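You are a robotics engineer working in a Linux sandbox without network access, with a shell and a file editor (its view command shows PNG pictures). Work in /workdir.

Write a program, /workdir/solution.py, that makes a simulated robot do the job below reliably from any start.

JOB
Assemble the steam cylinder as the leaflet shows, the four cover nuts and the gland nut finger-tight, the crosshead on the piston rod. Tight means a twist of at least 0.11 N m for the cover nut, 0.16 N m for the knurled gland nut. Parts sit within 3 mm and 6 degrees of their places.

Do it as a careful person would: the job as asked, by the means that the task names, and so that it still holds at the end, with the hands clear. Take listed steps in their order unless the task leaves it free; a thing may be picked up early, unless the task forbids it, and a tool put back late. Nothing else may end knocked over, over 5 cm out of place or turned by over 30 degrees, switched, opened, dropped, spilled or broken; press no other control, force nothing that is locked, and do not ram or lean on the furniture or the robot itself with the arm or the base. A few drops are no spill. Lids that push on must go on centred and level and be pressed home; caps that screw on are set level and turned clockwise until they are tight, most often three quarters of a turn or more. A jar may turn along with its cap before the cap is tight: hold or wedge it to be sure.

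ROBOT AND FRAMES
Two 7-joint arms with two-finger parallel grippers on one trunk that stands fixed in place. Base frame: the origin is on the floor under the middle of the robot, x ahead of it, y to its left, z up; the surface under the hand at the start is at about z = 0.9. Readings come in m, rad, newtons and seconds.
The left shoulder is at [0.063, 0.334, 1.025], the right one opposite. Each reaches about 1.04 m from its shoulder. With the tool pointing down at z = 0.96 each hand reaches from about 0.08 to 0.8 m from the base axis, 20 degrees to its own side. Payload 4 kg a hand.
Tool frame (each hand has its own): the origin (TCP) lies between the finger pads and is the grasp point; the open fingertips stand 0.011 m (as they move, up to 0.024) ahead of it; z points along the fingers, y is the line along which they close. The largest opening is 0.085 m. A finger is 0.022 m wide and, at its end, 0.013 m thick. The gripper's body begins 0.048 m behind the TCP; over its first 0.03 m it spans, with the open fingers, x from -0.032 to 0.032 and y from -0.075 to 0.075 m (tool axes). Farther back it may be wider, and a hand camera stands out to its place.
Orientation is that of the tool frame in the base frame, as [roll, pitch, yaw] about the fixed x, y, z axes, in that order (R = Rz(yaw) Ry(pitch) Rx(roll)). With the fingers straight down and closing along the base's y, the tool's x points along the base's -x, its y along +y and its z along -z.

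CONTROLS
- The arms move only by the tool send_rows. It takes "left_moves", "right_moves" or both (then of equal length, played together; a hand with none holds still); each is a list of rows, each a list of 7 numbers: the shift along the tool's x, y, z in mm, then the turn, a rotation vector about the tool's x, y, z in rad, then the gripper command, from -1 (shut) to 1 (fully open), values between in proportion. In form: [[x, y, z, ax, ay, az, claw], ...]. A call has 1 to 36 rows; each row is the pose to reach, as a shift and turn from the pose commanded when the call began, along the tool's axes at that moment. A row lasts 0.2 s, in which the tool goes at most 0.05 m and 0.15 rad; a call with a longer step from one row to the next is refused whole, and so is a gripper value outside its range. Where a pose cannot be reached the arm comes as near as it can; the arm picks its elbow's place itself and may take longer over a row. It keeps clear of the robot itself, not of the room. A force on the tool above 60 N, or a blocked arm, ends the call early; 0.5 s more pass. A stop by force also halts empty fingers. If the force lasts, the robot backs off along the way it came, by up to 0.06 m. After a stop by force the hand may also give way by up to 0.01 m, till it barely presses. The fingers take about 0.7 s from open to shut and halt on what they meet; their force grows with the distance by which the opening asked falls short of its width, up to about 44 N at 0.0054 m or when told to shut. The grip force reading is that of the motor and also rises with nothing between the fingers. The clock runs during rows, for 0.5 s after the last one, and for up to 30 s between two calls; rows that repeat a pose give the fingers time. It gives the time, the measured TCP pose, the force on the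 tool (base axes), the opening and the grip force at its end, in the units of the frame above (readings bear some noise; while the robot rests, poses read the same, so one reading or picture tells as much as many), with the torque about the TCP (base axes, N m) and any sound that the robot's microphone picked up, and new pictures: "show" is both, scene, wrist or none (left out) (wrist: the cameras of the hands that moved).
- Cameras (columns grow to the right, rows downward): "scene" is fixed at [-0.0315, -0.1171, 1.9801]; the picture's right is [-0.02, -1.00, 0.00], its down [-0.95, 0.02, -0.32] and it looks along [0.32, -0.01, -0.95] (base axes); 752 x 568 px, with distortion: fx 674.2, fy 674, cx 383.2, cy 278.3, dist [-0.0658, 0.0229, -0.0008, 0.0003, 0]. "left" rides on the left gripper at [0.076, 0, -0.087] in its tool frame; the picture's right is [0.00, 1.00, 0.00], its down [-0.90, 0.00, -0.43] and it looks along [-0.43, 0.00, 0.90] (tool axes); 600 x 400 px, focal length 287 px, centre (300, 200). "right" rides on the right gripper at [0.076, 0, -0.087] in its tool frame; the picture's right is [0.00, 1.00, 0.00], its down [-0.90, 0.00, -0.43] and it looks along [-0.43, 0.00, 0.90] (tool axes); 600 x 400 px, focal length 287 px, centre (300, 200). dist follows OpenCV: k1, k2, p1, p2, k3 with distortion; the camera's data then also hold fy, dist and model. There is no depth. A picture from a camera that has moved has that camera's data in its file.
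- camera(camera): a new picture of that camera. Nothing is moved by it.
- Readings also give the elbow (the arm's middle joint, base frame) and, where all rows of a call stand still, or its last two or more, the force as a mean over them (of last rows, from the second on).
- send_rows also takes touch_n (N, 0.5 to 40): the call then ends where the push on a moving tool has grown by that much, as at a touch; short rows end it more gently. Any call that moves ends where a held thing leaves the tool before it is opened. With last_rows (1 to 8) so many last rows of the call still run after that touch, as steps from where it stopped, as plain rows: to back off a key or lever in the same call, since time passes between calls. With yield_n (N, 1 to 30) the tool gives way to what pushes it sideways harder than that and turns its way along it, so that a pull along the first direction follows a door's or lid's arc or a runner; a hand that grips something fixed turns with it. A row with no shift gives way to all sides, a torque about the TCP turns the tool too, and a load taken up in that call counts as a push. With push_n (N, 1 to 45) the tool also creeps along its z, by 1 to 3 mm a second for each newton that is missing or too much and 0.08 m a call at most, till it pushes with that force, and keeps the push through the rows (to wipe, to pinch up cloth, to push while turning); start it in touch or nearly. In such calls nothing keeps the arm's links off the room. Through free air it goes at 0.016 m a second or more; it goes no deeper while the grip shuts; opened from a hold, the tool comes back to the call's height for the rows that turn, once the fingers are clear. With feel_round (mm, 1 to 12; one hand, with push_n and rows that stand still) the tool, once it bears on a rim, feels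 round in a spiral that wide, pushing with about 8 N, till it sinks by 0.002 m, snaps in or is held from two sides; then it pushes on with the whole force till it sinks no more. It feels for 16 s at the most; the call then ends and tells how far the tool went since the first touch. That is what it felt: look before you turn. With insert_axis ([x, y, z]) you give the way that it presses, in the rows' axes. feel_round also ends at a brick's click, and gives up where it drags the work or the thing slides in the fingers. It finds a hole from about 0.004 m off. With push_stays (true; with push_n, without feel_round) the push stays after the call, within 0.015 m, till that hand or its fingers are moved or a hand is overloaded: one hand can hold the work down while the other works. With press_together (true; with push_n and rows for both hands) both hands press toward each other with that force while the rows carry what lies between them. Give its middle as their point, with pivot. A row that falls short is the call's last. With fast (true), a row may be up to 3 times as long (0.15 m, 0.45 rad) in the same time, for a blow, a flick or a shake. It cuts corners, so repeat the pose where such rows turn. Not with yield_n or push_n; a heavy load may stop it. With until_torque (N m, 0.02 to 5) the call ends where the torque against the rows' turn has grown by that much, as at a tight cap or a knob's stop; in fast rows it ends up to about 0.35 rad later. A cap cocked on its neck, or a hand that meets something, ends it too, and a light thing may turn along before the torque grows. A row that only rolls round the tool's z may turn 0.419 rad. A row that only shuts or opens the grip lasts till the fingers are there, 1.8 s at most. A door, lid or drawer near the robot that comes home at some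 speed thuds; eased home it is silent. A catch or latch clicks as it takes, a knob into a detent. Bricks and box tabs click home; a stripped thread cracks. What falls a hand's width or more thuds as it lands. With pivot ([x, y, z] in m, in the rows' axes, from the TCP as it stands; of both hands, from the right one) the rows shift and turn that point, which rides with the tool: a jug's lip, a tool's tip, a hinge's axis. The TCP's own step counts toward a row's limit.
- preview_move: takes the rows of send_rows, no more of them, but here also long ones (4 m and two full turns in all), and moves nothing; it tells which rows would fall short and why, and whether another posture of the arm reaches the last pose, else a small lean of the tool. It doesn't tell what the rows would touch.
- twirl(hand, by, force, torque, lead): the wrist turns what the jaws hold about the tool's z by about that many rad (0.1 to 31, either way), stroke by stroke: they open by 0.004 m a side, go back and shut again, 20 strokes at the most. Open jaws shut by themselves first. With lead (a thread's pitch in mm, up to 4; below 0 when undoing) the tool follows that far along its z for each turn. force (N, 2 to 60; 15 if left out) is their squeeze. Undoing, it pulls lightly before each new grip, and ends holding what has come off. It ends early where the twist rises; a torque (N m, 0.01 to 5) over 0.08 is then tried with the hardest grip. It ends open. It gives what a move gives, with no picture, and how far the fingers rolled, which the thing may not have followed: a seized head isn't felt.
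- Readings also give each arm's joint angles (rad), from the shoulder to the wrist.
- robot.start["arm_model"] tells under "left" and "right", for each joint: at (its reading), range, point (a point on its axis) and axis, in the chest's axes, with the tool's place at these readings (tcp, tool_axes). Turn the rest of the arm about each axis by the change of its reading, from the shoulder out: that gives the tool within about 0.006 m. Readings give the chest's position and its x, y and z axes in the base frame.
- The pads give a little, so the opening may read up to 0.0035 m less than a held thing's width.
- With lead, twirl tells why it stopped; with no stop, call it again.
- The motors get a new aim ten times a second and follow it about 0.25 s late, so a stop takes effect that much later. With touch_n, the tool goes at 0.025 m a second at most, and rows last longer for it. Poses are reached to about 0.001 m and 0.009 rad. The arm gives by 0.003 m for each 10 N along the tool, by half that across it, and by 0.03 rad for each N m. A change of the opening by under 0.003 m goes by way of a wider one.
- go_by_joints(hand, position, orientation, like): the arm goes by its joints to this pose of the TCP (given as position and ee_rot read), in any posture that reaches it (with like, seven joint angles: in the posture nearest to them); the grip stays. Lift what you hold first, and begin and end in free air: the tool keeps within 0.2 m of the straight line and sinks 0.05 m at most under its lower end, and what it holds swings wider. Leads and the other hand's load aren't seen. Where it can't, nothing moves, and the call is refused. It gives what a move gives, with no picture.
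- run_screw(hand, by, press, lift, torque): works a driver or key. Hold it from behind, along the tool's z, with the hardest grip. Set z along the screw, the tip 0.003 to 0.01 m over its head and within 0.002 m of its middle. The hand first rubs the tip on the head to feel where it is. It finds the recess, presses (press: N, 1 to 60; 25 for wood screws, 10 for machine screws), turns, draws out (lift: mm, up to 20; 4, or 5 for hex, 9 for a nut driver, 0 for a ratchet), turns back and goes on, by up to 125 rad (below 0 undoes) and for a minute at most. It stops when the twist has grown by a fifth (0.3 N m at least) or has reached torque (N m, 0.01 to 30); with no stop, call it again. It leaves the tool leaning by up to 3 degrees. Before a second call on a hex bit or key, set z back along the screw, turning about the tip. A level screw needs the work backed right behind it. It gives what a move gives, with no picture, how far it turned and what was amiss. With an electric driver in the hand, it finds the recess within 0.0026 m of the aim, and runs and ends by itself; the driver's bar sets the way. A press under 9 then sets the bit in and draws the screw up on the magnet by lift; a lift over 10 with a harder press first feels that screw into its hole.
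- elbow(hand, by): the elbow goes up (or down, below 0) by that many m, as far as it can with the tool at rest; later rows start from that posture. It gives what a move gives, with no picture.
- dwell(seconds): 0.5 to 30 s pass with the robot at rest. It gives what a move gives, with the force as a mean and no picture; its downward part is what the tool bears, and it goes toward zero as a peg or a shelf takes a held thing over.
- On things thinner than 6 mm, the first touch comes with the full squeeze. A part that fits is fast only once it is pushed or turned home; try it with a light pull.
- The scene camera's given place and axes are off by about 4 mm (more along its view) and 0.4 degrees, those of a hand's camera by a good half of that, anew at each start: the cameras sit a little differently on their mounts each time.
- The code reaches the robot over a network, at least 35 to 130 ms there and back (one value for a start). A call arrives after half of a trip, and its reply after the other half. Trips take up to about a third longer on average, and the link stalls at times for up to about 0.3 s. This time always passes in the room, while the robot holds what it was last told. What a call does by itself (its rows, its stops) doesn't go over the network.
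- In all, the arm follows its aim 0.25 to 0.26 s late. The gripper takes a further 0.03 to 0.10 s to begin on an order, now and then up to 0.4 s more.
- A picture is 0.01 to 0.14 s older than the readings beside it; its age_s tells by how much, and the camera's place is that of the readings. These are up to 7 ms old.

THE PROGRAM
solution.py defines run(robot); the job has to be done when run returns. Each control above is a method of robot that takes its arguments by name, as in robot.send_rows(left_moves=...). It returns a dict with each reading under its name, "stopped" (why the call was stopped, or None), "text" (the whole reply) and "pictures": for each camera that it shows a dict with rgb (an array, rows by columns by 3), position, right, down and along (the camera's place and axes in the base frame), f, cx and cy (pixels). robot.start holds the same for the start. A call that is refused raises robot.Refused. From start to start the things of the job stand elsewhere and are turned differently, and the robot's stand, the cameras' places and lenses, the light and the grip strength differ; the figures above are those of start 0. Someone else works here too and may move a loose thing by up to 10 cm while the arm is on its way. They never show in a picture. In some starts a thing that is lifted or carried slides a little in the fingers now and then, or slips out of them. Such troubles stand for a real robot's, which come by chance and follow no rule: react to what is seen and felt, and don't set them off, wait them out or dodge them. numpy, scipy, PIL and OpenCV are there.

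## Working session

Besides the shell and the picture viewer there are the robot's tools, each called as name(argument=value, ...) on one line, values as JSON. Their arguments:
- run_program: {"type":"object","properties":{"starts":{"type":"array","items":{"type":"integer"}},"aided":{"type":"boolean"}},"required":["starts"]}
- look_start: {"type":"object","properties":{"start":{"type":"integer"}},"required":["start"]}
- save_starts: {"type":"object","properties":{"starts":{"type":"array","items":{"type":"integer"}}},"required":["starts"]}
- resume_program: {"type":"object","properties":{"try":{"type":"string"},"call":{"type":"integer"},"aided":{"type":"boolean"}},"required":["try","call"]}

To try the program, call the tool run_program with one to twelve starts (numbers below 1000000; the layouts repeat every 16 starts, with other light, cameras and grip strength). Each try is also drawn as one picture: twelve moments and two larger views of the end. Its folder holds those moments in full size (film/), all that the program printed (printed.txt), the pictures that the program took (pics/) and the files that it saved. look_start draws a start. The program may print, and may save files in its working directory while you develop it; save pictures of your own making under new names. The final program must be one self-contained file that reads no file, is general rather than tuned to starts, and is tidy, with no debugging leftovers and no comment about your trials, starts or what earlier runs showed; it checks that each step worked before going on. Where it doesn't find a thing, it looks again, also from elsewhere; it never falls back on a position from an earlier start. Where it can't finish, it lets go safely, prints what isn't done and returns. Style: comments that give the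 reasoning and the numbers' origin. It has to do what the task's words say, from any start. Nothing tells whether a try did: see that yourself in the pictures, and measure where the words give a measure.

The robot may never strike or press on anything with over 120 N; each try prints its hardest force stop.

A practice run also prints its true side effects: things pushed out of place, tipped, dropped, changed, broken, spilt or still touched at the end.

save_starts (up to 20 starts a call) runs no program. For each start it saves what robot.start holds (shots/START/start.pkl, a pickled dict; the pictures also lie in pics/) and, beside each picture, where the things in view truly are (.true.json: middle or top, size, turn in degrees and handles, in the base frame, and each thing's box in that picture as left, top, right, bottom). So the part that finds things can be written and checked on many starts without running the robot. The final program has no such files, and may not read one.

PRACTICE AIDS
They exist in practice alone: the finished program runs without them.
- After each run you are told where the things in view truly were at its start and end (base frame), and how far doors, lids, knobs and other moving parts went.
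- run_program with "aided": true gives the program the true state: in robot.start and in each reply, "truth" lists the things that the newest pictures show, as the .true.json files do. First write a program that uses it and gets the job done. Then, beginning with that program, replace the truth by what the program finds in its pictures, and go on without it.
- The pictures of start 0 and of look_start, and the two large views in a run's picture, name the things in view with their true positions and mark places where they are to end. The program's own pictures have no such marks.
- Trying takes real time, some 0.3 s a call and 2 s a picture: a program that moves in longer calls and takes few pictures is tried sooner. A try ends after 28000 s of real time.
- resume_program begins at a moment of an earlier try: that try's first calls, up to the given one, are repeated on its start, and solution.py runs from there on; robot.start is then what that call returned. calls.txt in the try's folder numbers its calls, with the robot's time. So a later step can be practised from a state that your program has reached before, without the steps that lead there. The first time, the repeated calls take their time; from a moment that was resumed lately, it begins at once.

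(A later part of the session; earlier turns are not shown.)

run_program(starts=[237,226,229,224,243,244,230,247,232,234,238,235], aided=true)

```text
start 237: the program ran to its end; ended at 1783 s after 1088 calls; force stops 0; side effects: none; picture: runs/036_start237/film.png
truly, at the start (base frame, m): piston with rod middle [0.544, 0.007, 0.972], turned 99.0 degrees; copper gasket middle [0.311, 0.21, 0.915], turned -90.0 degrees; back cover middle [0.52, 0.341, 0.922], turned -129.0 degrees; neck bush middle [0.525, 0.103, 0.904], turned 15.0 degrees; packing ring middle [0.294, 0.079, 0.904], turned 85.0 degrees; packing ring middle [0.267, -0.033, 0.904], turned -32.0 degrees; crosshead middle [0.312, -0.447, 0.927], turned 14.0 degrees; cover nut middle [0.468, -0.051, 0.909], turned -70.0 degrees; cover nut middle [0.441, 0.097, 0.914], turned -92.0 degrees; cover nut middle [0.309, -0.236, 0.912], turned 14.0 degrees; cover nut middle [0.313, -0.323, 0.912], turned 91.0 degrees; knurled gland nut middle [0.318, -0.377, 0.908], turned 6.0 degrees; cylinder leaflet middle [0.502, -0.33, 1.033], turned -90.0 degrees; job card middle [0.686, 0.03, 0.9], turned -84.0 degrees
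truly, at the end (base frame, m): copper gasket middle [0.406, 0.029, 1.001], turned -90.0 degrees; back cover middle [0.406, 0.03, 1.02], turned -180.0 degrees; crosshead middle [0.406, 0.03, 1.078], turned 90.0 degrees; cover nut middle [0.441, 0.065, 1.017], turned -65.0 degrees; cover nut middle [0.371, -0.005, 1.017], turned -4.0 degrees; cover nut middle [0.371, 0.065, 1.017], turned -157.0 degrees; cover nut middle [0.441, -0.005, 1.017], turned 143.0 degrees; knurled gland nut middle [0.406, 0.03, 1.041], turned -23.0 degrees; vice jaw middle [0.211, 0.47, 0.97], slid to 0.0 (shut 0.0, open 0.08); vice screw bar middle [0.136, 0.47, 0.946], turned to 0.0 degrees (shut 0.0, open 200.0); chip brush middle [0.386, -0.71, 0.908], turned 5.0 degrees; cylinder leaflet middle [0.502, -0.33, 1.033], turned -90.0 degrees
truly, parts that move: vice jaw slides from 0 (shut) to 80 (open) mm: 0 at the start, 0 to 0 on the way, 0 at the end; vice screw bar turns from 0 (shut) to 200 (open) degrees: 0 at the start, 0 to 0 on the way, 0 at the end; second fitting bench drawer slides from 0 (shut) to 445 (open) mm: 0 at the start, 0 to 0 on the way, 0 at the end; left fitting bench drawer slides from 0 (shut) to 445 (open) mm: 0 at the start, 0 to 0 on the way, 0 at the end
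[79] done: finding the things
[152] done: gasket
[188] done: piston
[409] done: room round the cylinder
[450] done: back cover
[463] trying again: the fingers shut to 0 mm on the cover nut
[716] done: cover nut 1
[932] done: cover nut 2
[1110] done: cover nut 3
[1140] trying again: the right arm was stopped on its way: stopped in row 24 (right hand): the held thing left the tool; the commanded pose is now the measured one
[1353] done: cover nut 4
[1380] done: neck bush
[1413] done: packing ring 1
[1442] done: packing ring 2
[1616] done: gland nut
[1640] trying again: the crosshead has slipped out of the fingers
[1712] trying again: the left arm was stopped on its way: stopped in row 8 (left hand): the held thing left the tool; the commanded pose is now the measured one
[1773] done: crosshead

start 226: the program ran to its end; ended at 1434 s after 842 calls; force stops 0; side effects: none; picture: runs/036_start226/film.png
truly, at the start (base frame, m): piston with rod middle [0.489, 0.339, 0.972], turned -61.0 degrees; copper gasket middle [0.261, 0.41, 0.915], turned -90.0 degrees; back cover middle [0.472, 0.594, 0.922], turned -6.0 degrees; neck bush middle [0.305, -0.206, 0.904], turned -103.0 degrees; packing ring middle [0.209, 0.219, 0.904], turned 24.0 degrees; packing ring middle [0.321, -0.151, 0.904], turned 133.0 degrees; crosshead middle [0.338, 0.048, 0.926], turned -1.0 degrees; cover nut middle [0.207, 0.138, 0.904], turned 96.0 degrees; cover nut middle [0.264, -0.083, 0.912], turned 154.0 degrees; cover nut middle [0.369, 0.149, 0.909], turned -84.0 degrees; cover nut middle [0.204, -0.274, 0.904], turned 114.0 degrees; knurled gland nut middle [0.251, -0.18, 0.908], turned -94.0 degrees; cylinder leaflet middle [0.456, -0.131, 1.033],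 turned -91.0 degrees; rubber stamp middle [0.636, -0.07, 0.939], turned -90.0 degrees; ink pad middle [0.636, 0.06, 0.908], turned -90.0 degrees; pipe wrench middle [0.803, -0.07, 1.241], turned -161.0 degrees
truly, at the end (base frame, m): copper gasket middle [0.357, 0.23, 1.001], turned 180.0 degrees; back cover middle [0.355, 0.23, 1.02], turned 0.0 degrees; crosshead middle [0.355, 0.23, 1.078], turned 90.0 degrees; cover nut middle [0.321, 0.195, 1.017], turned 117.0 degrees; cover nut middle [0.321, 0.265, 1.017], turned 139.0 degrees; cover nut middle [0.391, 0.265, 1.017], turned 115.0 degrees; cover nut middle [0.391, 0.195, 1.017], turned -97.0 degrees; knurled gland nut middle [0.355, 0.23, 1.041], turned 103.0 degrees; vice jaw middle [0.161, 0.67, 0.97], slid to 0.0 (shut 0.0, open 0.08); chip brush middle [0.336, -0.51, 0.908], turned 5.0 degrees; safety goggles middle [0.286, -0.77, 0.937], turned -80.0 degrees; bench grinder wheels middle [0.536, -0.77, 1.025], turned to 0.0 degrees (shut 0.0, open 180.0)
truly, parts that move: vice jaw slides from 0 (shut) to 80 (open) mm: 0 at the start, 0 to 0 on the way, 0 at the end; bench grinder wheels turns from 0 (shut) to 180 (open) degrees: 0 at the start, 0 to 0 on the way, 0 at the end; left fitting bench drawer slides from 0 (shut) to 445 (open) mm: 0 at the start, 0 to 0 on the way, 0 at the end; vice screw bar turns from 0 (shut) to 200 (open) degrees: 0 at the start, 0 to 0 on the way, 0 at the end
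[84] done: finding the things
[177] done: gasket
[228] done: piston
[267] done: room round the cylinder
[324] done: back cover
[506] done: cover nut 1
[699] done: cover nut 2
[883] done: cover nut 3
[1128] done: cover nut 4
[1162] done: neck bush
[1193] done: packing ring 1
[1221] done: packing ring 2
[1357] done: gland nut
[1427] done: crosshead

start 229: the program ran to its end; ended at 1550 s after 891 calls; force stops 0; side effects: none; picture: runs/036_start229/film.png
truly, at the start (base frame, m): piston with rod middle [0.642, 0.25, 0.972], turned -154.0 degrees; copper gasket middle [0.347, 0.259, 0.915], turned -92.0 degrees; back cover middle [0.54, 0.383, 0.922], turned 81.0 degrees; neck bush middle [0.311, 0.139, 0.904], turned -127.0 degrees; packing ring middle [0.606, 0.02, 0.904], turned 138.0 degrees; packing ring middle [0.414, -0.315, 0.904], turned -171.0 degrees; crosshead middle [0.396, -0.258, 0.935], turned 37.0 degrees; cover nut middle [0.425, -0.155, 0.904], turned 111.0 degrees; cover nut middle [0.389, 0.148, 0.914], turned -33.0 degrees; cover nut middle [0.342, -0.175, 0.912], turned 24.0 degrees; cover nut middle [0.389, -0.419, 0.904], turned -169.0 degrees; knurled gland nut middle [0.318, -0.333, 0.908], turned 143.0 degrees; cylinder leaflet middle [0.552, -0.28, 1.033], turned -90.0 degrees; second fitting bench drawer middle [0.468, -0.223, 0.777], slid to 0.0 (shut 0.0, open 0.445); vice jaw middle [0.261, 0.52, 0.97], slid to 0.0 (shut 0.0, open 0.08)
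truly, at the end (base frame, m): copper gasket middle [0.456, 0.081, 1.001], turned -90.0 degrees; back cover middle [0.457, 0.08, 1.02], turned 0.0 degrees; crosshead middle [0.457, 0.08, 1.078], turned 90.0 degrees; cover nut middle [0.421, 0.045, 1.017], turned -63.0 degrees; cover nut middle [0.491, 0.115, 1.017], turned 116.0 degrees; cover nut middle [0.421, 0.115, 1.017], turned -38.0 degrees; cover nut middle [0.491, 0.045, 1.017], turned -97.0 degrees; knurled gland nut middle [0.457, 0.08, 1.041], turned -105.0 degrees; vice jaw middle [0.261, 0.52, 0.97], slid to 0.0 (shut 0.0, open 0.08); vice screw bar middle [0.186, 0.52, 0.946], turned to 0.0 degrees (shut 0.0, open 200.0); chip brush middle [0.436, -0.66, 0.908], turned 5.0 degrees
truly, parts that move: second fitting bench drawer slides from 0 (shut) to 445 (open) mm: 0 at the start, 0 to 0 on the way, 0 at the end; vice jaw slides from 0 (shut) to 80 (open) mm: 0 at the start, 0 to 0 on the way, 0 at the end; vice screw bar turns from 0 (shut) to 200 (open) degrees: 0 at the start, 0 to 0 on the way, 0 at the end; left fitting bench drawer slides from 0 (shut) to 445 (open) mm: 0 at the start, 0 to 0 on the way, 0 at the end
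[74] done: finding the things
[148] done: gasket
[190] done: piston
[216] done: room round the cylinder
[260] done: back cover
[438] done: cover nut 1
[656] done: cover nut 2
[846] done: cover nut 3
[906] trying again: the cover nut has slipped out of the fingers
[1126] done: cover nut 4
[1161] done: neck bush
[1209] done: packing ring 1
[1290] done: packing ring 2
[1458] done: gland nut
[1542] done: crosshead

start 224: the program ran to its end; ended at 2801 s after 1540 calls; force stops 0; side effects: none; picture: runs/036_start224/film.png
truly, at the start (base frame, m): piston with rod middle [0.52, -0.01, 0.972], turned 79.0 degrees; copper gasket middle [0.308, 0.263, 0.915], turned -93.0 degrees; back cover middle [0.509, 0.263, 0.922], turned 39.0 degrees; neck bush middle [0.303, -0.117, 0.912], turned 125.0 degrees; packing ring middle [0.529, 0.057, 0.904], turned 37.0 degrees; packing ring middle [0.423, 0.0, 0.911], turned 14.0 degrees; crosshead middle [0.36, -0.299, 0.927], turned -66.0 degrees; cover nut middle [0.28, 0.039, 0.904], turned 175.0 degrees; cover nut middle [0.287, -0.216, 0.912], turned -142.0 degrees; cover nut middle [0.276, -0.452, 0.904], turned 173.0 degrees; cover nut middle [0.269, 0.114, 0.904], turned 29.0 degrees; knurled gland nut middle [0.335, -0.395, 0.908], turned 69.0 degrees; cylinder leaflet middle [0.502, -0.28, 1.033], turned -90.0 degrees; ink pad middle [0.686, -0.09, 0.908], turned -90.0 degrees; job card middle [0.686, 0.08, 0.9], turned -84.0 degrees; ear defenders middle [0.846, 0.06, 1.318], turned 90.0 degrees
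truly, at the end (base frame, m): back cover middle [0.405, 0.08, 1.02], turned 0.0 degrees; crosshead middle [0.405, 0.08, 1.078], turned 90.0 degrees; cover nut middle [0.371, 0.115, 1.017], turned 143.0 degrees; cover nut middle [0.441, 0.045, 1.017], turned -99.0 degrees; cover nut middle [0.371, 0.045, 1.017], turned 175.0 degrees; knurled gland nut middle [0.405, 0.08, 1.041], turned -94.0 degrees; vice jaw middle [0.211, 0.52, 0.97], slid to 0.0 (shut 0.0, open 0.08); vice screw bar middle [0.136, 0.52, 0.946], turned to 0.0 degrees (shut 0.0, open 200.0); chip brush middle [0.386, -0.66, 0.908], turned 5.0 degrees
truly, parts that move: vice jaw slides from 0 (shut) to 80 (open) mm: 0 at the start, 0 to 0 on the way, 0 at the end; vice screw bar turns from 0 (shut) to 200 (open) degrees: 0 at the start, 0 to 0 on the way, 0 at the end; second fitting bench drawer slides from 0 (shut) to 445 (open) mm: 0 at the start, 0 to 0 on the way, 0 at the end; left fitting bench drawer slides from 0 (shut) to 445 (open) mm: 0 at the start, 0 to 0 on the way, 0 at the end
[82] done: finding the things
[172] done: gasket
[226] done: piston
[260] done: room round the cylinder
[311] done: back cover
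[497] done: cover nut 1
[708] done: cover nut 2
[888] done: cover nut 3
[1146] done: cover nut 4
[1146] looking over the whole bench for a neck bush
[1224] looking over the whole bench for a neck bush
[1292] looking over the whole bench for a neck bush
[1371] looking over the whole bench for a neck bush
[1456] looking over the whole bench for a neck bush
[1528] looking over the whole bench for a neck bush
[1608] looking over the whole bench for a neck bush
[1694] looking over the whole bench for a neck bush
[1763] looking over the whole bench for a neck bush
[1839] looking over the whole bench for a neck bush
[1926] looking over the whole bench for a neck bush
[2007] looking over the whole bench for a neck bush
[2072] looking over the whole bench for a neck bush
[2152] looking over the whole bench for a neck bush
[2236] looking over the whole bench for a neck bush
[2306] looking over the whole bench for a neck bush
[2423] done: neck bush
[2463] done: packing ring 1
[2516] done: packing ring 2
[2698] done: gland nut
[2794] done: crosshead

start 243: the program ran to its end; ended at 1698 s after 1197 calls; force stops 0; side effects: none; picture: runs/036_start243/film.png
truly, at the start (base frame, m): piston with rod middle [0.654, 0.279, 0.972], turned 107.0 degrees; copper gasket middle [0.411, 0.36, 0.915], turned -90.0 degrees; back cover middle [0.52, 0.538, 0.922], turned 75.0 degrees; neck bush middle [0.39, 0.126, 0.904], turned 162.0 degrees; packing ring middle [0.386, 0.213, 0.904], turned -58.0 degrees; packing ring middle [0.39, 0.01, 0.912], turned -38.0 degrees; crosshead middle [0.36, -0.236, 0.927], turned -153.0 degrees; cover nut middle [0.403, -0.079, 0.912], turned -176.0 degrees; cover nut middle [0.599, 0.073, 0.904], turned -40.0 degrees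; cover nut middle [0.476, -0.125, 0.904], turned 2.0 degrees; cover nut middle [0.501, 0.07, 0.904], turned -126.0 degrees; knurled gland nut middle [0.424, -0.198, 0.908], turned -90.0 degrees; cylinder leaflet middle [0.602, -0.18, 1.033], turned -90.0 degrees; second fitting bench drawer middle [0.518, -0.123, 0.777], slid to 0.0 (shut 0.0, open 0.445)
truly, at the end (base frame, m): copper gasket middle [0.506, 0.181, 1.001], turned -90.0 degrees; back cover middle [0.507, 0.18, 1.02], turned 0.0 degrees; crosshead middle [0.507, 0.18, 1.078], turned -90.0 degrees; cover nut middle [0.471, 0.215, 1.017], turned 146.0 degrees; cover nut middle [0.471, 0.145, 1.017], turned -7.0 degrees; cover nut middle [0.541, 0.145, 1.017], turned 141.0 degrees; knurled gland nut middle [0.507, 0.18, 1.041], turned -39.0 degrees; vice jaw middle [0.311, 0.62, 0.97], slid to 0.0 (shut 0.0, open 0.08); vice screw bar middle [0.236, 0.62, 0.946], turned to 0.0 degrees (shut 0.0, open 200.0); chip brush middle [0.486, -0.56, 0.908], turned 5.0 degrees; safety goggles middle [0.436, -0.82, 0.937], turned -80.0 degrees
truly, parts that move: second fitting bench drawer slides from 0 (shut) to 445 (open) mm: 0 at the start, 0 to 0 on the way, 0 at the end; vice jaw slides from 0 (shut) to 80 (open) mm: 0 at the start, 0 to 0 on the way, 0 at the end; left fitting bench drawer slides from 0 (shut) to 445 (open) mm: 0 at the start, 0 to 0 on the way, 0 at the end; vice screw bar turns from 0 (shut) to 200 (open) degrees: 0 at the start, 0 to 0 on the way, 0 at the end
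[81] done: finding the things
[153] done: gasket
[201] done: piston
[261] done: room round the cylinder
[313] done: back cover
[479] done: cover nut 1
[870] done: cover nut 2
[1043] done: cover nut 3
[1388] done: cover nut 4
[1439] done: neck bush
[1448] trying again: the packing ring is not where it was
[1490] done: packing ring 1
[1526] done: packing ring 2
[1645] done: gland nut
[1692] done: crosshead

start 244: the program ran to its end; ended at 1408 s after 875 calls; force stops 0; side effects: none; picture: runs/036_start244/film.png
truly, at the start (base frame, m): piston with rod middle [0.581, 0.219, 0.972], turned -134.0 degrees; copper gasket middle [0.311, 0.31, 0.915], turned -90.0 degrees; back cover middle [0.495, 0.417, 0.922], turned 144.0 degrees; neck bush middle [0.411, 0.262, 0.904], turned -63.0 degrees; packing ring middle [0.428, 0.02, 0.904], turned -156.0 degrees; packing ring middle [0.34, -0.291, 0.904], turned -12.0 degrees; crosshead middle [0.349, -0.22, 0.935], turned 61.0 degrees; cover nut middle [0.496, 0.235, 0.904], turned -168.0 degrees; cover nut middle [0.533, 0.107, 0.904], turned 172.0 degrees; cover nut middle [0.374, -0.149, 0.904], turned -129.0 degrees; cover nut middle [0.25, 0.03, 0.904], turned 10.0 degrees; knurled gland nut middle [0.279, -0.329, 0.908], turned 87.0 degrees; cylinder leaflet middle [0.502, -0.23, 1.033], turned -90.0 degrees; second fitting bench drawer middle [0.417, -0.173, 0.777], slid to 0.0 (shut 0.0, open 0.445); ink pad middle [0.686, -0.04, 0.908], turned -90.0 degrees; job card middle [0.686, 0.13, 0.9], turned -84.0 degrees
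truly, at the end (base frame, m): copper gasket middle [0.406, 0.13, 1.001], turned -90.0 degrees; back cover middle [0.407, 0.13, 1.02], turned 90.0 degrees; crosshead middle [0.407, 0.13, 1.078], turned 90.0 degrees; cover nut middle [0.371, 0.095, 1.017], turned 178.0 degrees; cover nut middle [0.441, 0.165, 1.017], turned -66.0 degrees; cover nut middle [0.441, 0.095, 1.017], turned 83.0 degrees; cover nut middle [0.371, 0.165, 1.017], turned -99.0 degrees; knurled gland nut middle [0.407, 0.13, 1.041], turned -83.0 degrees; vice jaw middle [0.211, 0.57, 0.97], slid to 0.0 (shut 0.0, open 0.08); vice screw bar middle [0.136, 0.57, 0.946], turned to 0.0 degrees (shut 0.0, open 200.0); chip brush middle [0.386, -0.61, 0.908], turned 5.0 degrees; safety goggles middle [0.336, -0.87, 0.937], turned -80.0 degrees
truly, parts that move: second fitting bench drawer slides from 0 (shut) to 445 (open) mm: 0 at the start, 0 to 0 on the way, 0 at the end; vice jaw slides from 0 (shut) to 80 (open) mm: 0 at the start, 0 to 0 on the way, 0 at the end; vice screw bar turns from 0 (shut) to 200 (open) degrees: 0 at the start, 0 to 0 on the way, 0 at the end
[82] done: finding the things
[165] done: gasket
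[205] done: piston
[235] done: room round the cylinder
[281] done: back cover
[458] done: cover nut 1
[640] done: cover nut 2
[820] done: cover nut 3
[1048] done: cover nut 4
[1079] done: neck bush
[1110] done: packing ring 1
[1194] done: packing ring 2
[1365] done: gland nut
[1398] done: crosshead

start 230: the program ran to its end; ended at 1696 s after 944 calls; force stops 0; side effects: none; picture: runs/036_start230/film.png
truly, at the start (base frame, m): piston with rod middle [0.469, 0.219, 0.972], turned 120.0 degrees; copper gasket middle [0.261, 0.31, 0.915], turned -90.0 degrees; back cover middle [0.474, 0.381, 0.922], turned -13.0 degrees; neck bush middle [0.204, 0.058, 0.904], turned 138.0 degrees; packing ring middle [0.231, 0.207, 0.904], turned -102.0 degrees; packing ring middle [0.297, -0.317, 0.904], turned 102.0 degrees; crosshead middle [0.303, -0.248, 0.927], turned 86.0 degrees; cover nut middle [0.245, -0.164, 0.912], turned 145.0 degrees; cover nut middle [0.353, 0.056, 0.914], turned -125.0 degrees; cover nut middle [0.21, 0.143, 0.904], turned 81.0 degrees; cover nut middle [0.291, -0.388, 0.904], turned -132.0 degrees; knurled gland nut middle [0.204, -0.288, 0.908], turned 102.0 degrees; cylinder leaflet middle [0.452, -0.23, 1.033], turned -90.0 degrees; ink pad middle [0.636, -0.04, 0.908], turned -90.0 degrees; rubber stamp middle [0.636, -0.17, 0.939], turned -90.0 degrees; pipe wrench middle [0.803, -0.17, 1.241], turned -161.0 degrees
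truly, at the end (base frame, m): copper gasket middle [0.357, 0.13, 1.001], turned -90.0 degrees; back cover middle [0.356, 0.129, 1.02], turned -90.0 degrees; crosshead middle [0.356, 0.13, 1.078], turned 90.0 degrees; cover nut middle [0.321, 0.165, 1.017], turned 80.0 degrees; cover nut middle [0.391, 0.165, 1.017], turned -3.0 degrees; cover nut middle [0.391, 0.095, 1.017], turned -36.0 degrees; knurled gland nut middle [0.356, 0.129, 1.041], turned -120.0 degrees; vice jaw middle [0.161, 0.57, 0.97], slid to 0.0 (shut 0.0, open 0.08); chip brush middle [0.336, -0.61, 0.908], turned 5.0 degrees; safety goggles middle [0.286, -0.87, 0.937], turned -80.0 degrees
truly, parts that move: vice jaw slides from 0 (shut) to 80 (open) mm: 0 at the start, 0 to 0 on the way, 0 at the end; second fitting bench drawer slides from 0 (shut) to 445 (open) mm: 0 at the start, 0 to 0 on the way, 0 at the end; vice screw bar turns from 0 (shut) to 200 (open) degrees: 0 at the start, 0 to 0 on the way, 0 at the end
[91] done: finding the things
[172] done: gasket
[218] done: piston
[252] done: room round the cylinder
[297] done: back cover
[480] done: cover nut 1
[708] done: cover nut 2
[924] done: cover nut 3
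[1240] done: cover nut 4
[1284] done: neck bush
[1313] done: packing ring 1
[1394] done: packing ring 2
[1577] done: gland nut
[1592] trying again: the crosshead has slipped out of the fingers
[1689] done: crosshead

start 247: the program ran to its end; ended at 1615 s after 1019 calls; force stops 0; side effects: none; picture: runs/036_start247/film.png
truly, at the start (base frame, m): piston with rod middle [0.533, 0.244, 0.972], turned -40.0 degrees; copper gasket middle [0.302, 0.358, 0.915], turned -86.0 degrees; back cover middle [0.478, 0.39, 0.922], turned 5.0 degrees; neck bush middle [0.43, 0.107, 0.914], turned -158.0 degrees; packing ring middle [0.259, 0.223, 0.904], turned -67.0 degrees; packing ring middle [0.359, -0.035, 0.912], turned -162.0 degrees; crosshead middle [0.334, -0.144, 0.935], turned -90.0 degrees; cover nut middle [0.272, 0.169, 0.904], turned -138.0 degrees; cover nut middle [0.381, 0.072, 0.904], turned -116.0 degrees; cover nut middle [0.304, -0.045, 0.912], turned -105.0 degrees; cover nut middle [0.287, -0.005, 0.912], turned -120.0 degrees; knurled gland nut middle [0.305, -0.311, 0.908], turned -164.0 degrees; cylinder leaflet middle [0.502, -0.18, 1.033], turned -90.0 degrees; second fitting bench drawer middle [0.418, -0.123, 0.777], slid to 0.0 (shut 0.0, open 0.445); rubber stamp middle [0.686, -0.12, 0.939], turned -90.0 degrees; job card middle [0.686, 0.18, 0.9], turned -84.0 degrees
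truly, at the end (base frame, m): copper gasket middle [0.406, 0.18, 1.001], turned -89.0 degrees; back cover middle [0.406, 0.181, 1.02], turned 0.0 degrees; crosshead middle [0.406, 0.181, 1.078], turned -90.0 degrees; cover nut middle [0.441, 0.215, 1.017], turned 117.0 degrees; cover nut middle [0.371, 0.145, 1.017], turned -123.0 degrees; cover nut middle [0.441, 0.145, 1.017], turned -98.0 degrees; cover nut middle [0.371, 0.215, 1.017], turned 146.0 degrees; knurled gland nut middle [0.406, 0.181, 1.041], turned -117.0 degrees; vice jaw middle [0.211, 0.62, 0.97], slid to 0.0 (shut 0.0, open 0.08); chip brush middle [0.386, -0.56, 0.908], turned 5.0 degrees; safety goggles middle [0.336, -0.82, 0.937], turned -80.0 degrees
truly, parts that move: second fitting bench drawer slides from 0 (shut) to 445 (open) mm: 0 at the start, 0 to 0 on the way, 0 at the end; left fitting bench drawer slides from 0 (shut) to 445 (open) mm: 0 at the start, 0 to 0 on the way, 0 at the end; vice jaw slides from 0 (shut) to 80 (open) mm: 0 at the start, 0 to 0 on the way, 0 at the end; vice screw bar turns from 0 (shut) to 200 (open) degrees: 0 at the start, 0 to 0 on the way, 0 at the end
[87] done: finding the things
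[171] done: gasket
[216] done: piston
[284] done: room round the cylinder
[334] done: back cover
[520] done: cover nut 1
[752] done: cover nut 2
[926] done: cover nut 3
[1222] done: cover nut 4
[1226] looking over the whole bench for a neck bush
[1335] done: neck bush
[1367] done: packing ring 1
[1402] done: packing ring 2
[1571] done: gland nut
[1606] done: crosshead

start 232: the program ran to its end; ended at 1848 s after 1057 calls; force stops 0; side effects: none; picture: runs/036_start232/film.png
truly, at the start (base frame, m): piston with rod middle [0.489, 0.08, 0.972], turned 110.0 degrees; copper gasket middle [0.261, 0.26, 0.915], turned -90.0 degrees; back cover middle [0.425, 0.355, 0.922], turned -155.0 degrees; neck bush middle [0.388, 0.186, 0.904], turned 100.0 degrees; packing ring middle [0.249, -0.311, 0.904], turned -151.0 degrees; packing ring middle [0.325, -0.398, 0.904], turned 87.0 degrees; crosshead middle [0.242, -0.226, 0.935], turned -137.0 degrees; cover nut middle [0.237, 0.05, 0.904], turned -168.0 degrees; cover nut middle [0.275, -0.382, 0.904], turned -178.0 degrees; knurled gland nut middle [0.216, -0.412, 0.908], turned -80.0 degrees; cylinder leaflet middle [0.452, -0.28, 1.033], turned -90.0 degrees; ink pad middle [0.636, -0.09, 0.908], turned -90.0 degrees; rubber stamp middle [0.636, -0.22, 0.939], turned -90.0 degrees; second fitting bench drawer middle [0.367, -0.223, 0.777], slid to 0.0 (shut 0.0, open 0.445); job card middle [0.636, 0.08, 0.9], turned -84.0 degrees; left fitting bench drawer middle [0.368, 0.331, 0.777], slid to 0.0 (shut 0.0, open 0.445)
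truly, at the end (base frame, m): copper gasket middle [0.357, 0.079, 1.001], turned -90.0 degrees; back cover middle [0.356, 0.081, 1.02], turned 180.0 degrees; crosshead middle [0.356, 0.08, 1.078], turned -90.0 degrees; cover nut middle [0.321, 0.045, 1.017], turned -124.0 degrees; cover nut middle [0.321, 0.115, 1.017], turned -37.0 degrees; cover nut middle [0.391, 0.115, 1.017], turned 114.0 degrees; cover nut middle [0.391, 0.045, 1.017], turned 19.0 degrees; knurled gland nut middle [0.357, 0.081, 1.041], turned 142.0 degrees; vice jaw middle [0.161, 0.52, 0.97], slid to 0.0 (shut 0.0, open 0.08); vice screw bar middle [0.086, 0.52, 0.946], turned to 0.0 degrees (shut 0.0, open 200.0); chip brush middle [0.336, -0.66, 0.908], turned 5.0 degrees; cylinder leaflet middle [0.453, -0.281, 1.033], turned -90.0 degrees
truly, parts that move: second fitting bench drawer slides from 0 (shut) to 445 (open) mm: 0 at the start, 0 to 0 on the way, 0 at the end; left fitting bench drawer slides from 0 (shut) to 445 (open) mm: 0 at the start, 0 to 0 on the way, 0 at the end; vice jaw slides from 0 (shut) to 80 (open) mm: 0 at the start, 0 to 0 on the way, 0 at the end; vice screw bar turns from 0 (shut) to 200 (open) degrees: 0 at the start, 0 to 0 on the way, 0 at the end
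[77] done: finding the things
[154] done: gasket
[196] done: piston
[227] done: room round the cylinder
[276] done: back cover
[466] done: cover nut 1
[652] done: cover nut 2
[831] done: cover nut 3
[1069] done: cover nut 4
[1100] done: neck bush
[1191] done: packing ring 1
[1277] done: packing ring 2
[1455] done: gland nut
[1471] trying again: the left arm was stopped on its way: stopped in row 11 (left hand): the held thing left the tool; the commanded pose is now the measured one
[1838] done: crosshead

start 234: the program ran to its end; ended at 572 s after 299 calls; force stops 0; side effects: none; picture: runs/036_start234/film.png
truly, at the start (base frame, m): piston with rod middle [0.595, 0.356, 0.972], turned 112.0 degrees; copper gasket middle [0.361, 0.41, 0.915], turned -90.0 degrees; back cover middle [0.544, 0.537, 0.922], turned 16.0 degrees; neck bush middle [0.602, 0.247, 0.904], turned -168.0 degrees; packing ring middle [0.411, -0.166, 0.904], turned 70.0 degrees; packing ring middle [0.381, -0.248, 0.904], turned -72.0 degrees; crosshead middle [0.384, -0.094, 0.935], turned -90.0 degrees; cover nut middle [0.555, 0.229, 0.904], turned 61.0 degrees; cover nut middle [0.388, 0.109, 0.909], turned -68.0 degrees; cover nut middle [0.309, -0.285, 0.904], turned -85.0 degrees; cover nut middle [0.461, 0.119, 0.904], turned 7.0 degrees; knurled gland nut middle [0.317, -0.184, 0.908], turned -89.0 degrees; cylinder leaflet middle [0.552, -0.13, 1.033], turned -90.0 degrees
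truly, at the end (base frame, m): piston with rod middle [0.456, 0.23, 0.995], turned 81.0 degrees; copper gasket middle [0.457, 0.231, 1.001], turned -180.0 degrees; back cover middle [0.542, 0.529, 0.922], turned -32.0 degrees; neck bush middle [0.602, 0.247, 0.904], turned -168.0 degrees; packing ring middle [0.411, -0.166, 0.904], turned 70.0 degrees; packing ring middle [0.381, -0.248, 0.904], turned -72.0 degrees; crosshead middle [0.384, -0.094, 0.935], turned -90.0 degrees; cover nut middle [0.645, 0.331, 0.904], turned 89.0 degrees; cover nut middle [0.464, 0.365, 0.904], turned 76.0 degrees; cover nut middle [0.309, -0.285, 0.904], turned -85.0 degrees; cover nut middle [0.579, 0.327, 0.904], turned 30.0 degrees; knurled gland nut middle [0.317, -0.184, 0.908], turned -89.0 degrees; vice jaw middle [0.261, 0.67, 0.97], slid to 0.0 (shut 0.0, open 0.08); vice screw bar middle [0.186, 0.67, 0.946], turned to 0.0 degrees (shut 0.0, open 200.0); safety goggles middle [0.386, -0.77, 0.937], turned -80.0 degrees; chip brush middle [0.436, -0.51, 0.908], turned 5.0 degrees
truly, parts that move: vice jaw slides from 0 (shut) to 80 (open) mm: 0 at the start, 0 to 0 on the way, 0 at the end; left fitting bench drawer slides from 0 (shut) to 445 (open) mm: 0 at the start, 0 to 0 on the way, 0 at the end; vice screw bar turns from 0 (shut) to 200 (open) degrees: 0 at the start, 0 to 0 on the way, 0 at the end
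[76] done: finding the things
[163] done: gasket
[203] done: piston
[297] done: room round the cylinder
[311] trying again: the back cover has slipped out of the fingers
[351] trying again: the fingers could not get round the back cover
[386] trying again: the back cover has slipped out of the fingers
[424] trying again: the left arm was stopped on its way: stopped in row 5 (left hand): the held thing left the tool; the commanded pose is now the measured one
[459] trying again: the left arm was stopped on its way: stopped in row 1 (left hand): the held thing left the tool; the commanded pose is now the measured one
[496] trying again: the left arm was stopped on its way: stopped in row 1 (left hand): the held thing left the tool; the commanded pose is now the measured one
[532] trying again: the left arm was stopped on its way: stopped in row 1 (left hand): the held thing left the tool; the commanded pose is now the measured one
[567] trying again: the back cover has slipped out of the fingers
[567] giving up: the back cover has slipped out of the fingers. Not done: back cover, cover nut 1, cover nut 2, cover nut 3, cover nut 4, neck bush, packing ring 1, packing ring 2, gland nut, crosshead

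start 238: the program ran to its end; ended at 1444 s after 886 calls; force stops 0; side effects: none; picture: runs/036_start238/film.png
truly, at the start (base frame, m): piston with rod middle [0.581, 0.305, 0.972], turned 60.0 degrees; copper gasket middle [0.361, 0.36, 0.915], turned -90.0 degrees; back cover middle [0.54, 0.499, 0.922], turned -167.0 degrees; neck bush middle [0.345, -0.111, 0.912], turned 2.0 degrees; packing ring middle [0.405, -0.059, 0.912], turned -72.0 degrees; packing ring middle [0.399, 0.089, 0.904], turned 4.0 degrees; crosshead middle [0.598, 0.088, 0.927], turned -86.0 degrees; cover nut middle [0.312, 0.24, 0.904], turned 74.0 degrees; cover nut middle [0.359, 0.161, 0.904], turned 2.0 degrees; cover nut middle [0.342, 0.107, 0.904], turned 139.0 degrees; cover nut middle [0.362, -0.042, 0.912], turned -52.0 degrees; knurled gland nut middle [0.367, -0.259, 0.908], turned -2.0 degrees; cylinder leaflet middle [0.543, -0.173, 1.033], turned -90.0 degrees; second fitting bench drawer middle [0.468, -0.123, 0.777], slid to 0.0 (shut 0.0, open 0.445); ink pad middle [0.736, 0.01, 0.908], turned -90.0 degrees
truly, at the end (base frame, m): back cover middle [0.456, 0.179, 1.02], turned 180.0 degrees; crosshead middle [0.456, 0.18, 1.078], turned -90.0 degrees; cover nut middle [0.421, 0.215, 1.017], turned -41.0 degrees; cover nut middle [0.421, 0.145, 1.017], turned -5.0 degrees; cover nut middle [0.491, 0.215, 1.017], turned -3.0 degrees; cover nut middle [0.491, 0.145, 1.017], turned -97.0 degrees; knurled gland nut middle [0.456, 0.179, 1.041], turned 56.0 degrees; vice jaw middle [0.261, 0.62, 0.97], slid to 0.0 (shut 0.0, open 0.08); vice screw bar middle [0.186, 0.62, 0.946], turned to 0.0 degrees (shut 0.0, open 200.0); chip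 brush middle [0.436, -0.56, 0.908], turned 5.0 degrees; safety goggles middle [0.386, -0.82, 0.937], turned -80.0 degrees
truly, parts that move: second fitting bench drawer slides from 0 (shut) to 445 (open) mm: 0 at the start, 0 to 0 on the way, 0 at the end; vice jaw slides from 0 (shut) to 80 (open) mm: 0 at the start, 0 to 0 on the way, 0 at the end; left fitting bench drawer slides from 0 (shut) to 445 (open) mm: 0 at the start, 0 to 0 on the way, 0 at the end; vice screw bar turns from 0 (shut) to 200 (open) degrees: 0 at the start, 0 to 0 on the way, 0 at the end
[81] done: finding the things
[168] done: gasket
[207] done: piston
[265] done: room round the cylinder
[309] done: back cover
[500] done: cover nut 1
[692] done: cover nut 2
[881] done: cover nut 3
[1064] done: cover nut 4
[1097] done: neck bush
[1131] done: packing ring 1
[1142] trying again: the packing ring is not where it was
[1192] done: packing ring 2
[1366] done: gland nut
[1437] done: crosshead

start 235: the program ran to its end; ended at 1719 s after 954 calls; force stops 0; side effects: none; picture: runs/036_start235/film.png
truly, at the start (base frame, m): piston with rod middle [0.537, 0.268, 0.972], turned 158.0 degrees; copper gasket middle [0.257, 0.41, 0.915], turned -87.0 degrees; back cover middle [0.414, 0.459, 0.922], turned -166.0 degrees; neck bush middle [0.388, 0.159, 0.914], turned -105.0 degrees; packing ring middle [0.247, 0.284, 0.904], turned 134.0 degrees; packing ring middle [0.464, 0.291, 0.904], turned -169.0 degrees; crosshead middle [0.251, -0.179, 0.927], turned -82.0 degrees; cover nut middle [0.434, 0.111, 0.904], turned -131.0 degrees; cover nut middle [0.229, -0.13, 0.909], turned -9.0 degrees; cover nut middle [0.445, 0.167, 0.904], turned -101.0 degrees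; cover nut middle [0.223, 0.151, 0.904], turned 53.0 degrees; knurled gland nut middle [0.232, -0.299, 0.908], turned -150.0 degrees; cylinder leaflet middle [0.452, -0.13, 1.033], turned -90.0 degrees; steel parts dish middle [0.676, 0.4, 0.921], turned -90.0 degrees; vice jaw middle [0.161, 0.67, 0.97], slid to 0.0 (shut 0.0, open 0.08); left fitting bench drawer middle [0.368, 0.481, 0.777], slid to 0.0 (shut 0.0, open 0.445)
truly, at the end (base frame, m): copper gasket middle [0.355, 0.23, 1.001], turned 180.0 degrees; back cover middle [0.356, 0.231, 1.02], turned 180.0 degrees; crosshead middle [0.356, 0.231, 1.078], turned -90.0 degrees; cover nut middle [0.321, 0.195, 1.017], turned -122.0 degrees; cover nut middle [0.391, 0.195, 1.017], turned 82.0 degrees; cover nut middle [0.321, 0.265, 1.017], turned 145.0 degrees; cover nut middle [0.391, 0.265, 1.017], turned -121.0 degrees; knurled gland nut middle [0.356, 0.231, 1.041], turned -23.0 degrees; vice jaw middle [0.161, 0.67, 0.97], slid to 0.0 (shut 0.0, open 0.08); vice screw bar middle [0.086, 0.67, 0.946], turned to 0.0 degrees (shut 0.0, open 200.0); chip brush middle [0.336, -0.51, 0.908], turned 5.0 degrees; safety goggles middle [0.286, -0.77, 0.937], turned -80.0 degrees
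truly, parts that move: vice jaw slides from 0 (shut) to 80 (open) mm: 0 at the start, 0 to 0 on the way, 0 at the end; left fitting bench drawer slides from 0 (shut) to 445 (open) mm: 0 at the start, 0 to 0 on the way, 0 at the end; bench grinder wheels turns from 0 (shut) to 180 (open) degrees: 0 at the start, 0 to 0 on the way, 0 at the end; second fitting bench drawer slides from 0 (shut) to 445 (open) mm: 0 at the start, 0 to 0 on the way, 0 at the end; vice screw bar turns from 0 (shut) to 200 (open) degrees: 0 at the start, 0 to 0 on the way, 0 at the end
[105] done: finding the things
[181] done: gasket
[226] done: piston
[446] done: room round the cylinder
[500] done: back cover
[681] done: cover nut 1
[871] done: cover nut 2
[1067] done: cover nut 3
[1087] trying again: the cover nut has slipped out of the fingers
[1368] done: cover nut 4
[1407] done: neck bush
[1442] done: packing ring 1
[1494] done: packing ring 2
[1674] done: gland nut
[1712] done: crosshead
```

```bash
cd /workdir; ls; ls dev src runs | head -150; wc -l src/*; cat dev/build.sh
```

```text
__pycache__
data
dev
pics
runs
shots
solution.py
src
start0
v
dev:
build.sh
cal.py
collect.py
crops.py
dbg.py
e1.py
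e2.py
e3.py
e4.py
e5.py
e6.py
e7.py
e8.py
ed.py
fake.py
last.sh
ld.py
lg.py
lib0.py
lib1.py
lib2.py
meas.py
mont.py
p.py
par.sh
sol_030.py
src_021
src_023
src_026
src_036
stock.py
t_all.py
t_big.py
t_cal.py
t_cal2.py
t_crop.py
t_dim.py
t_drag.py
t_grasp.py
t_grasp2.py
t_hand.py
t_inhand.py
t_leaf.py
t_leaf2.py
t_list.py
t_or.py
t_pics.py
t_plan.py
t_rand.py
t_replay.py
t_roll.py
t_small.py
t_why.py
x1.py
x2.py
x3.py
x4.py
x5.py

runs:
002_start0
003_start0
004_start0
005_start0
006_start0
007_start0
008_start0
009_start0
010_start0
010_start1
011_start0
012_start0
012_start1
012_start2
012_start3
013_start0
013_start2
014_start1
014_start3
014_start4
014_start5
014_start6
014_start7
014_start8
015_start10
015_start11
015_start12
015_start13
015_start14
015_start15
015_start9
017_start15
018_start3
019_start1
019_start8
020_start0
020_start11
020_start12
020_start13
020_start15
020_start2
020_start4
020_start6
020_start7
020_start9
021_start0
021_start10
021_start11
021_start12
021_start13
021_start15
021_start2
021_start3
021_start4
021_start5
021_start6
021_start9
022_start2
023_start101
023_start102
023_start103
023_start104
023_start105
023_start13
023_start15
023_start2
024_start0
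025_start0
026_start11
026_start13
026_start2
026_start9
027_start200
027_start201
027_start202
027_start203
028_start204
029_start200
030_start205
030_start207
030_start209
030_start210
030_start213
030_start217
030_start219
030_start220
031_start210
032_start205
033_start221
   115 src/a_head.py
   290 src/b_shapes.py
   190 src/c_view.py
   232 src/c_wfit.py
   328 src/d_arm.py
   184 src/e_grasp.py
   407 src/f_station.py
   297 src/g_job.py
  2043 total
#!/bin/bash
cd /workdir; cat src/*.py > solution.py; if [ "$1" != clean ]; then cat dev/dbg.py >> solution.py; fi; for f in "${@:2}"; do cat $f >> solution.py; done
python3 -m py_compile solution.py && wc -l solution.py; python3 -m pyflakes solution.py 2>/dev/null | head
```

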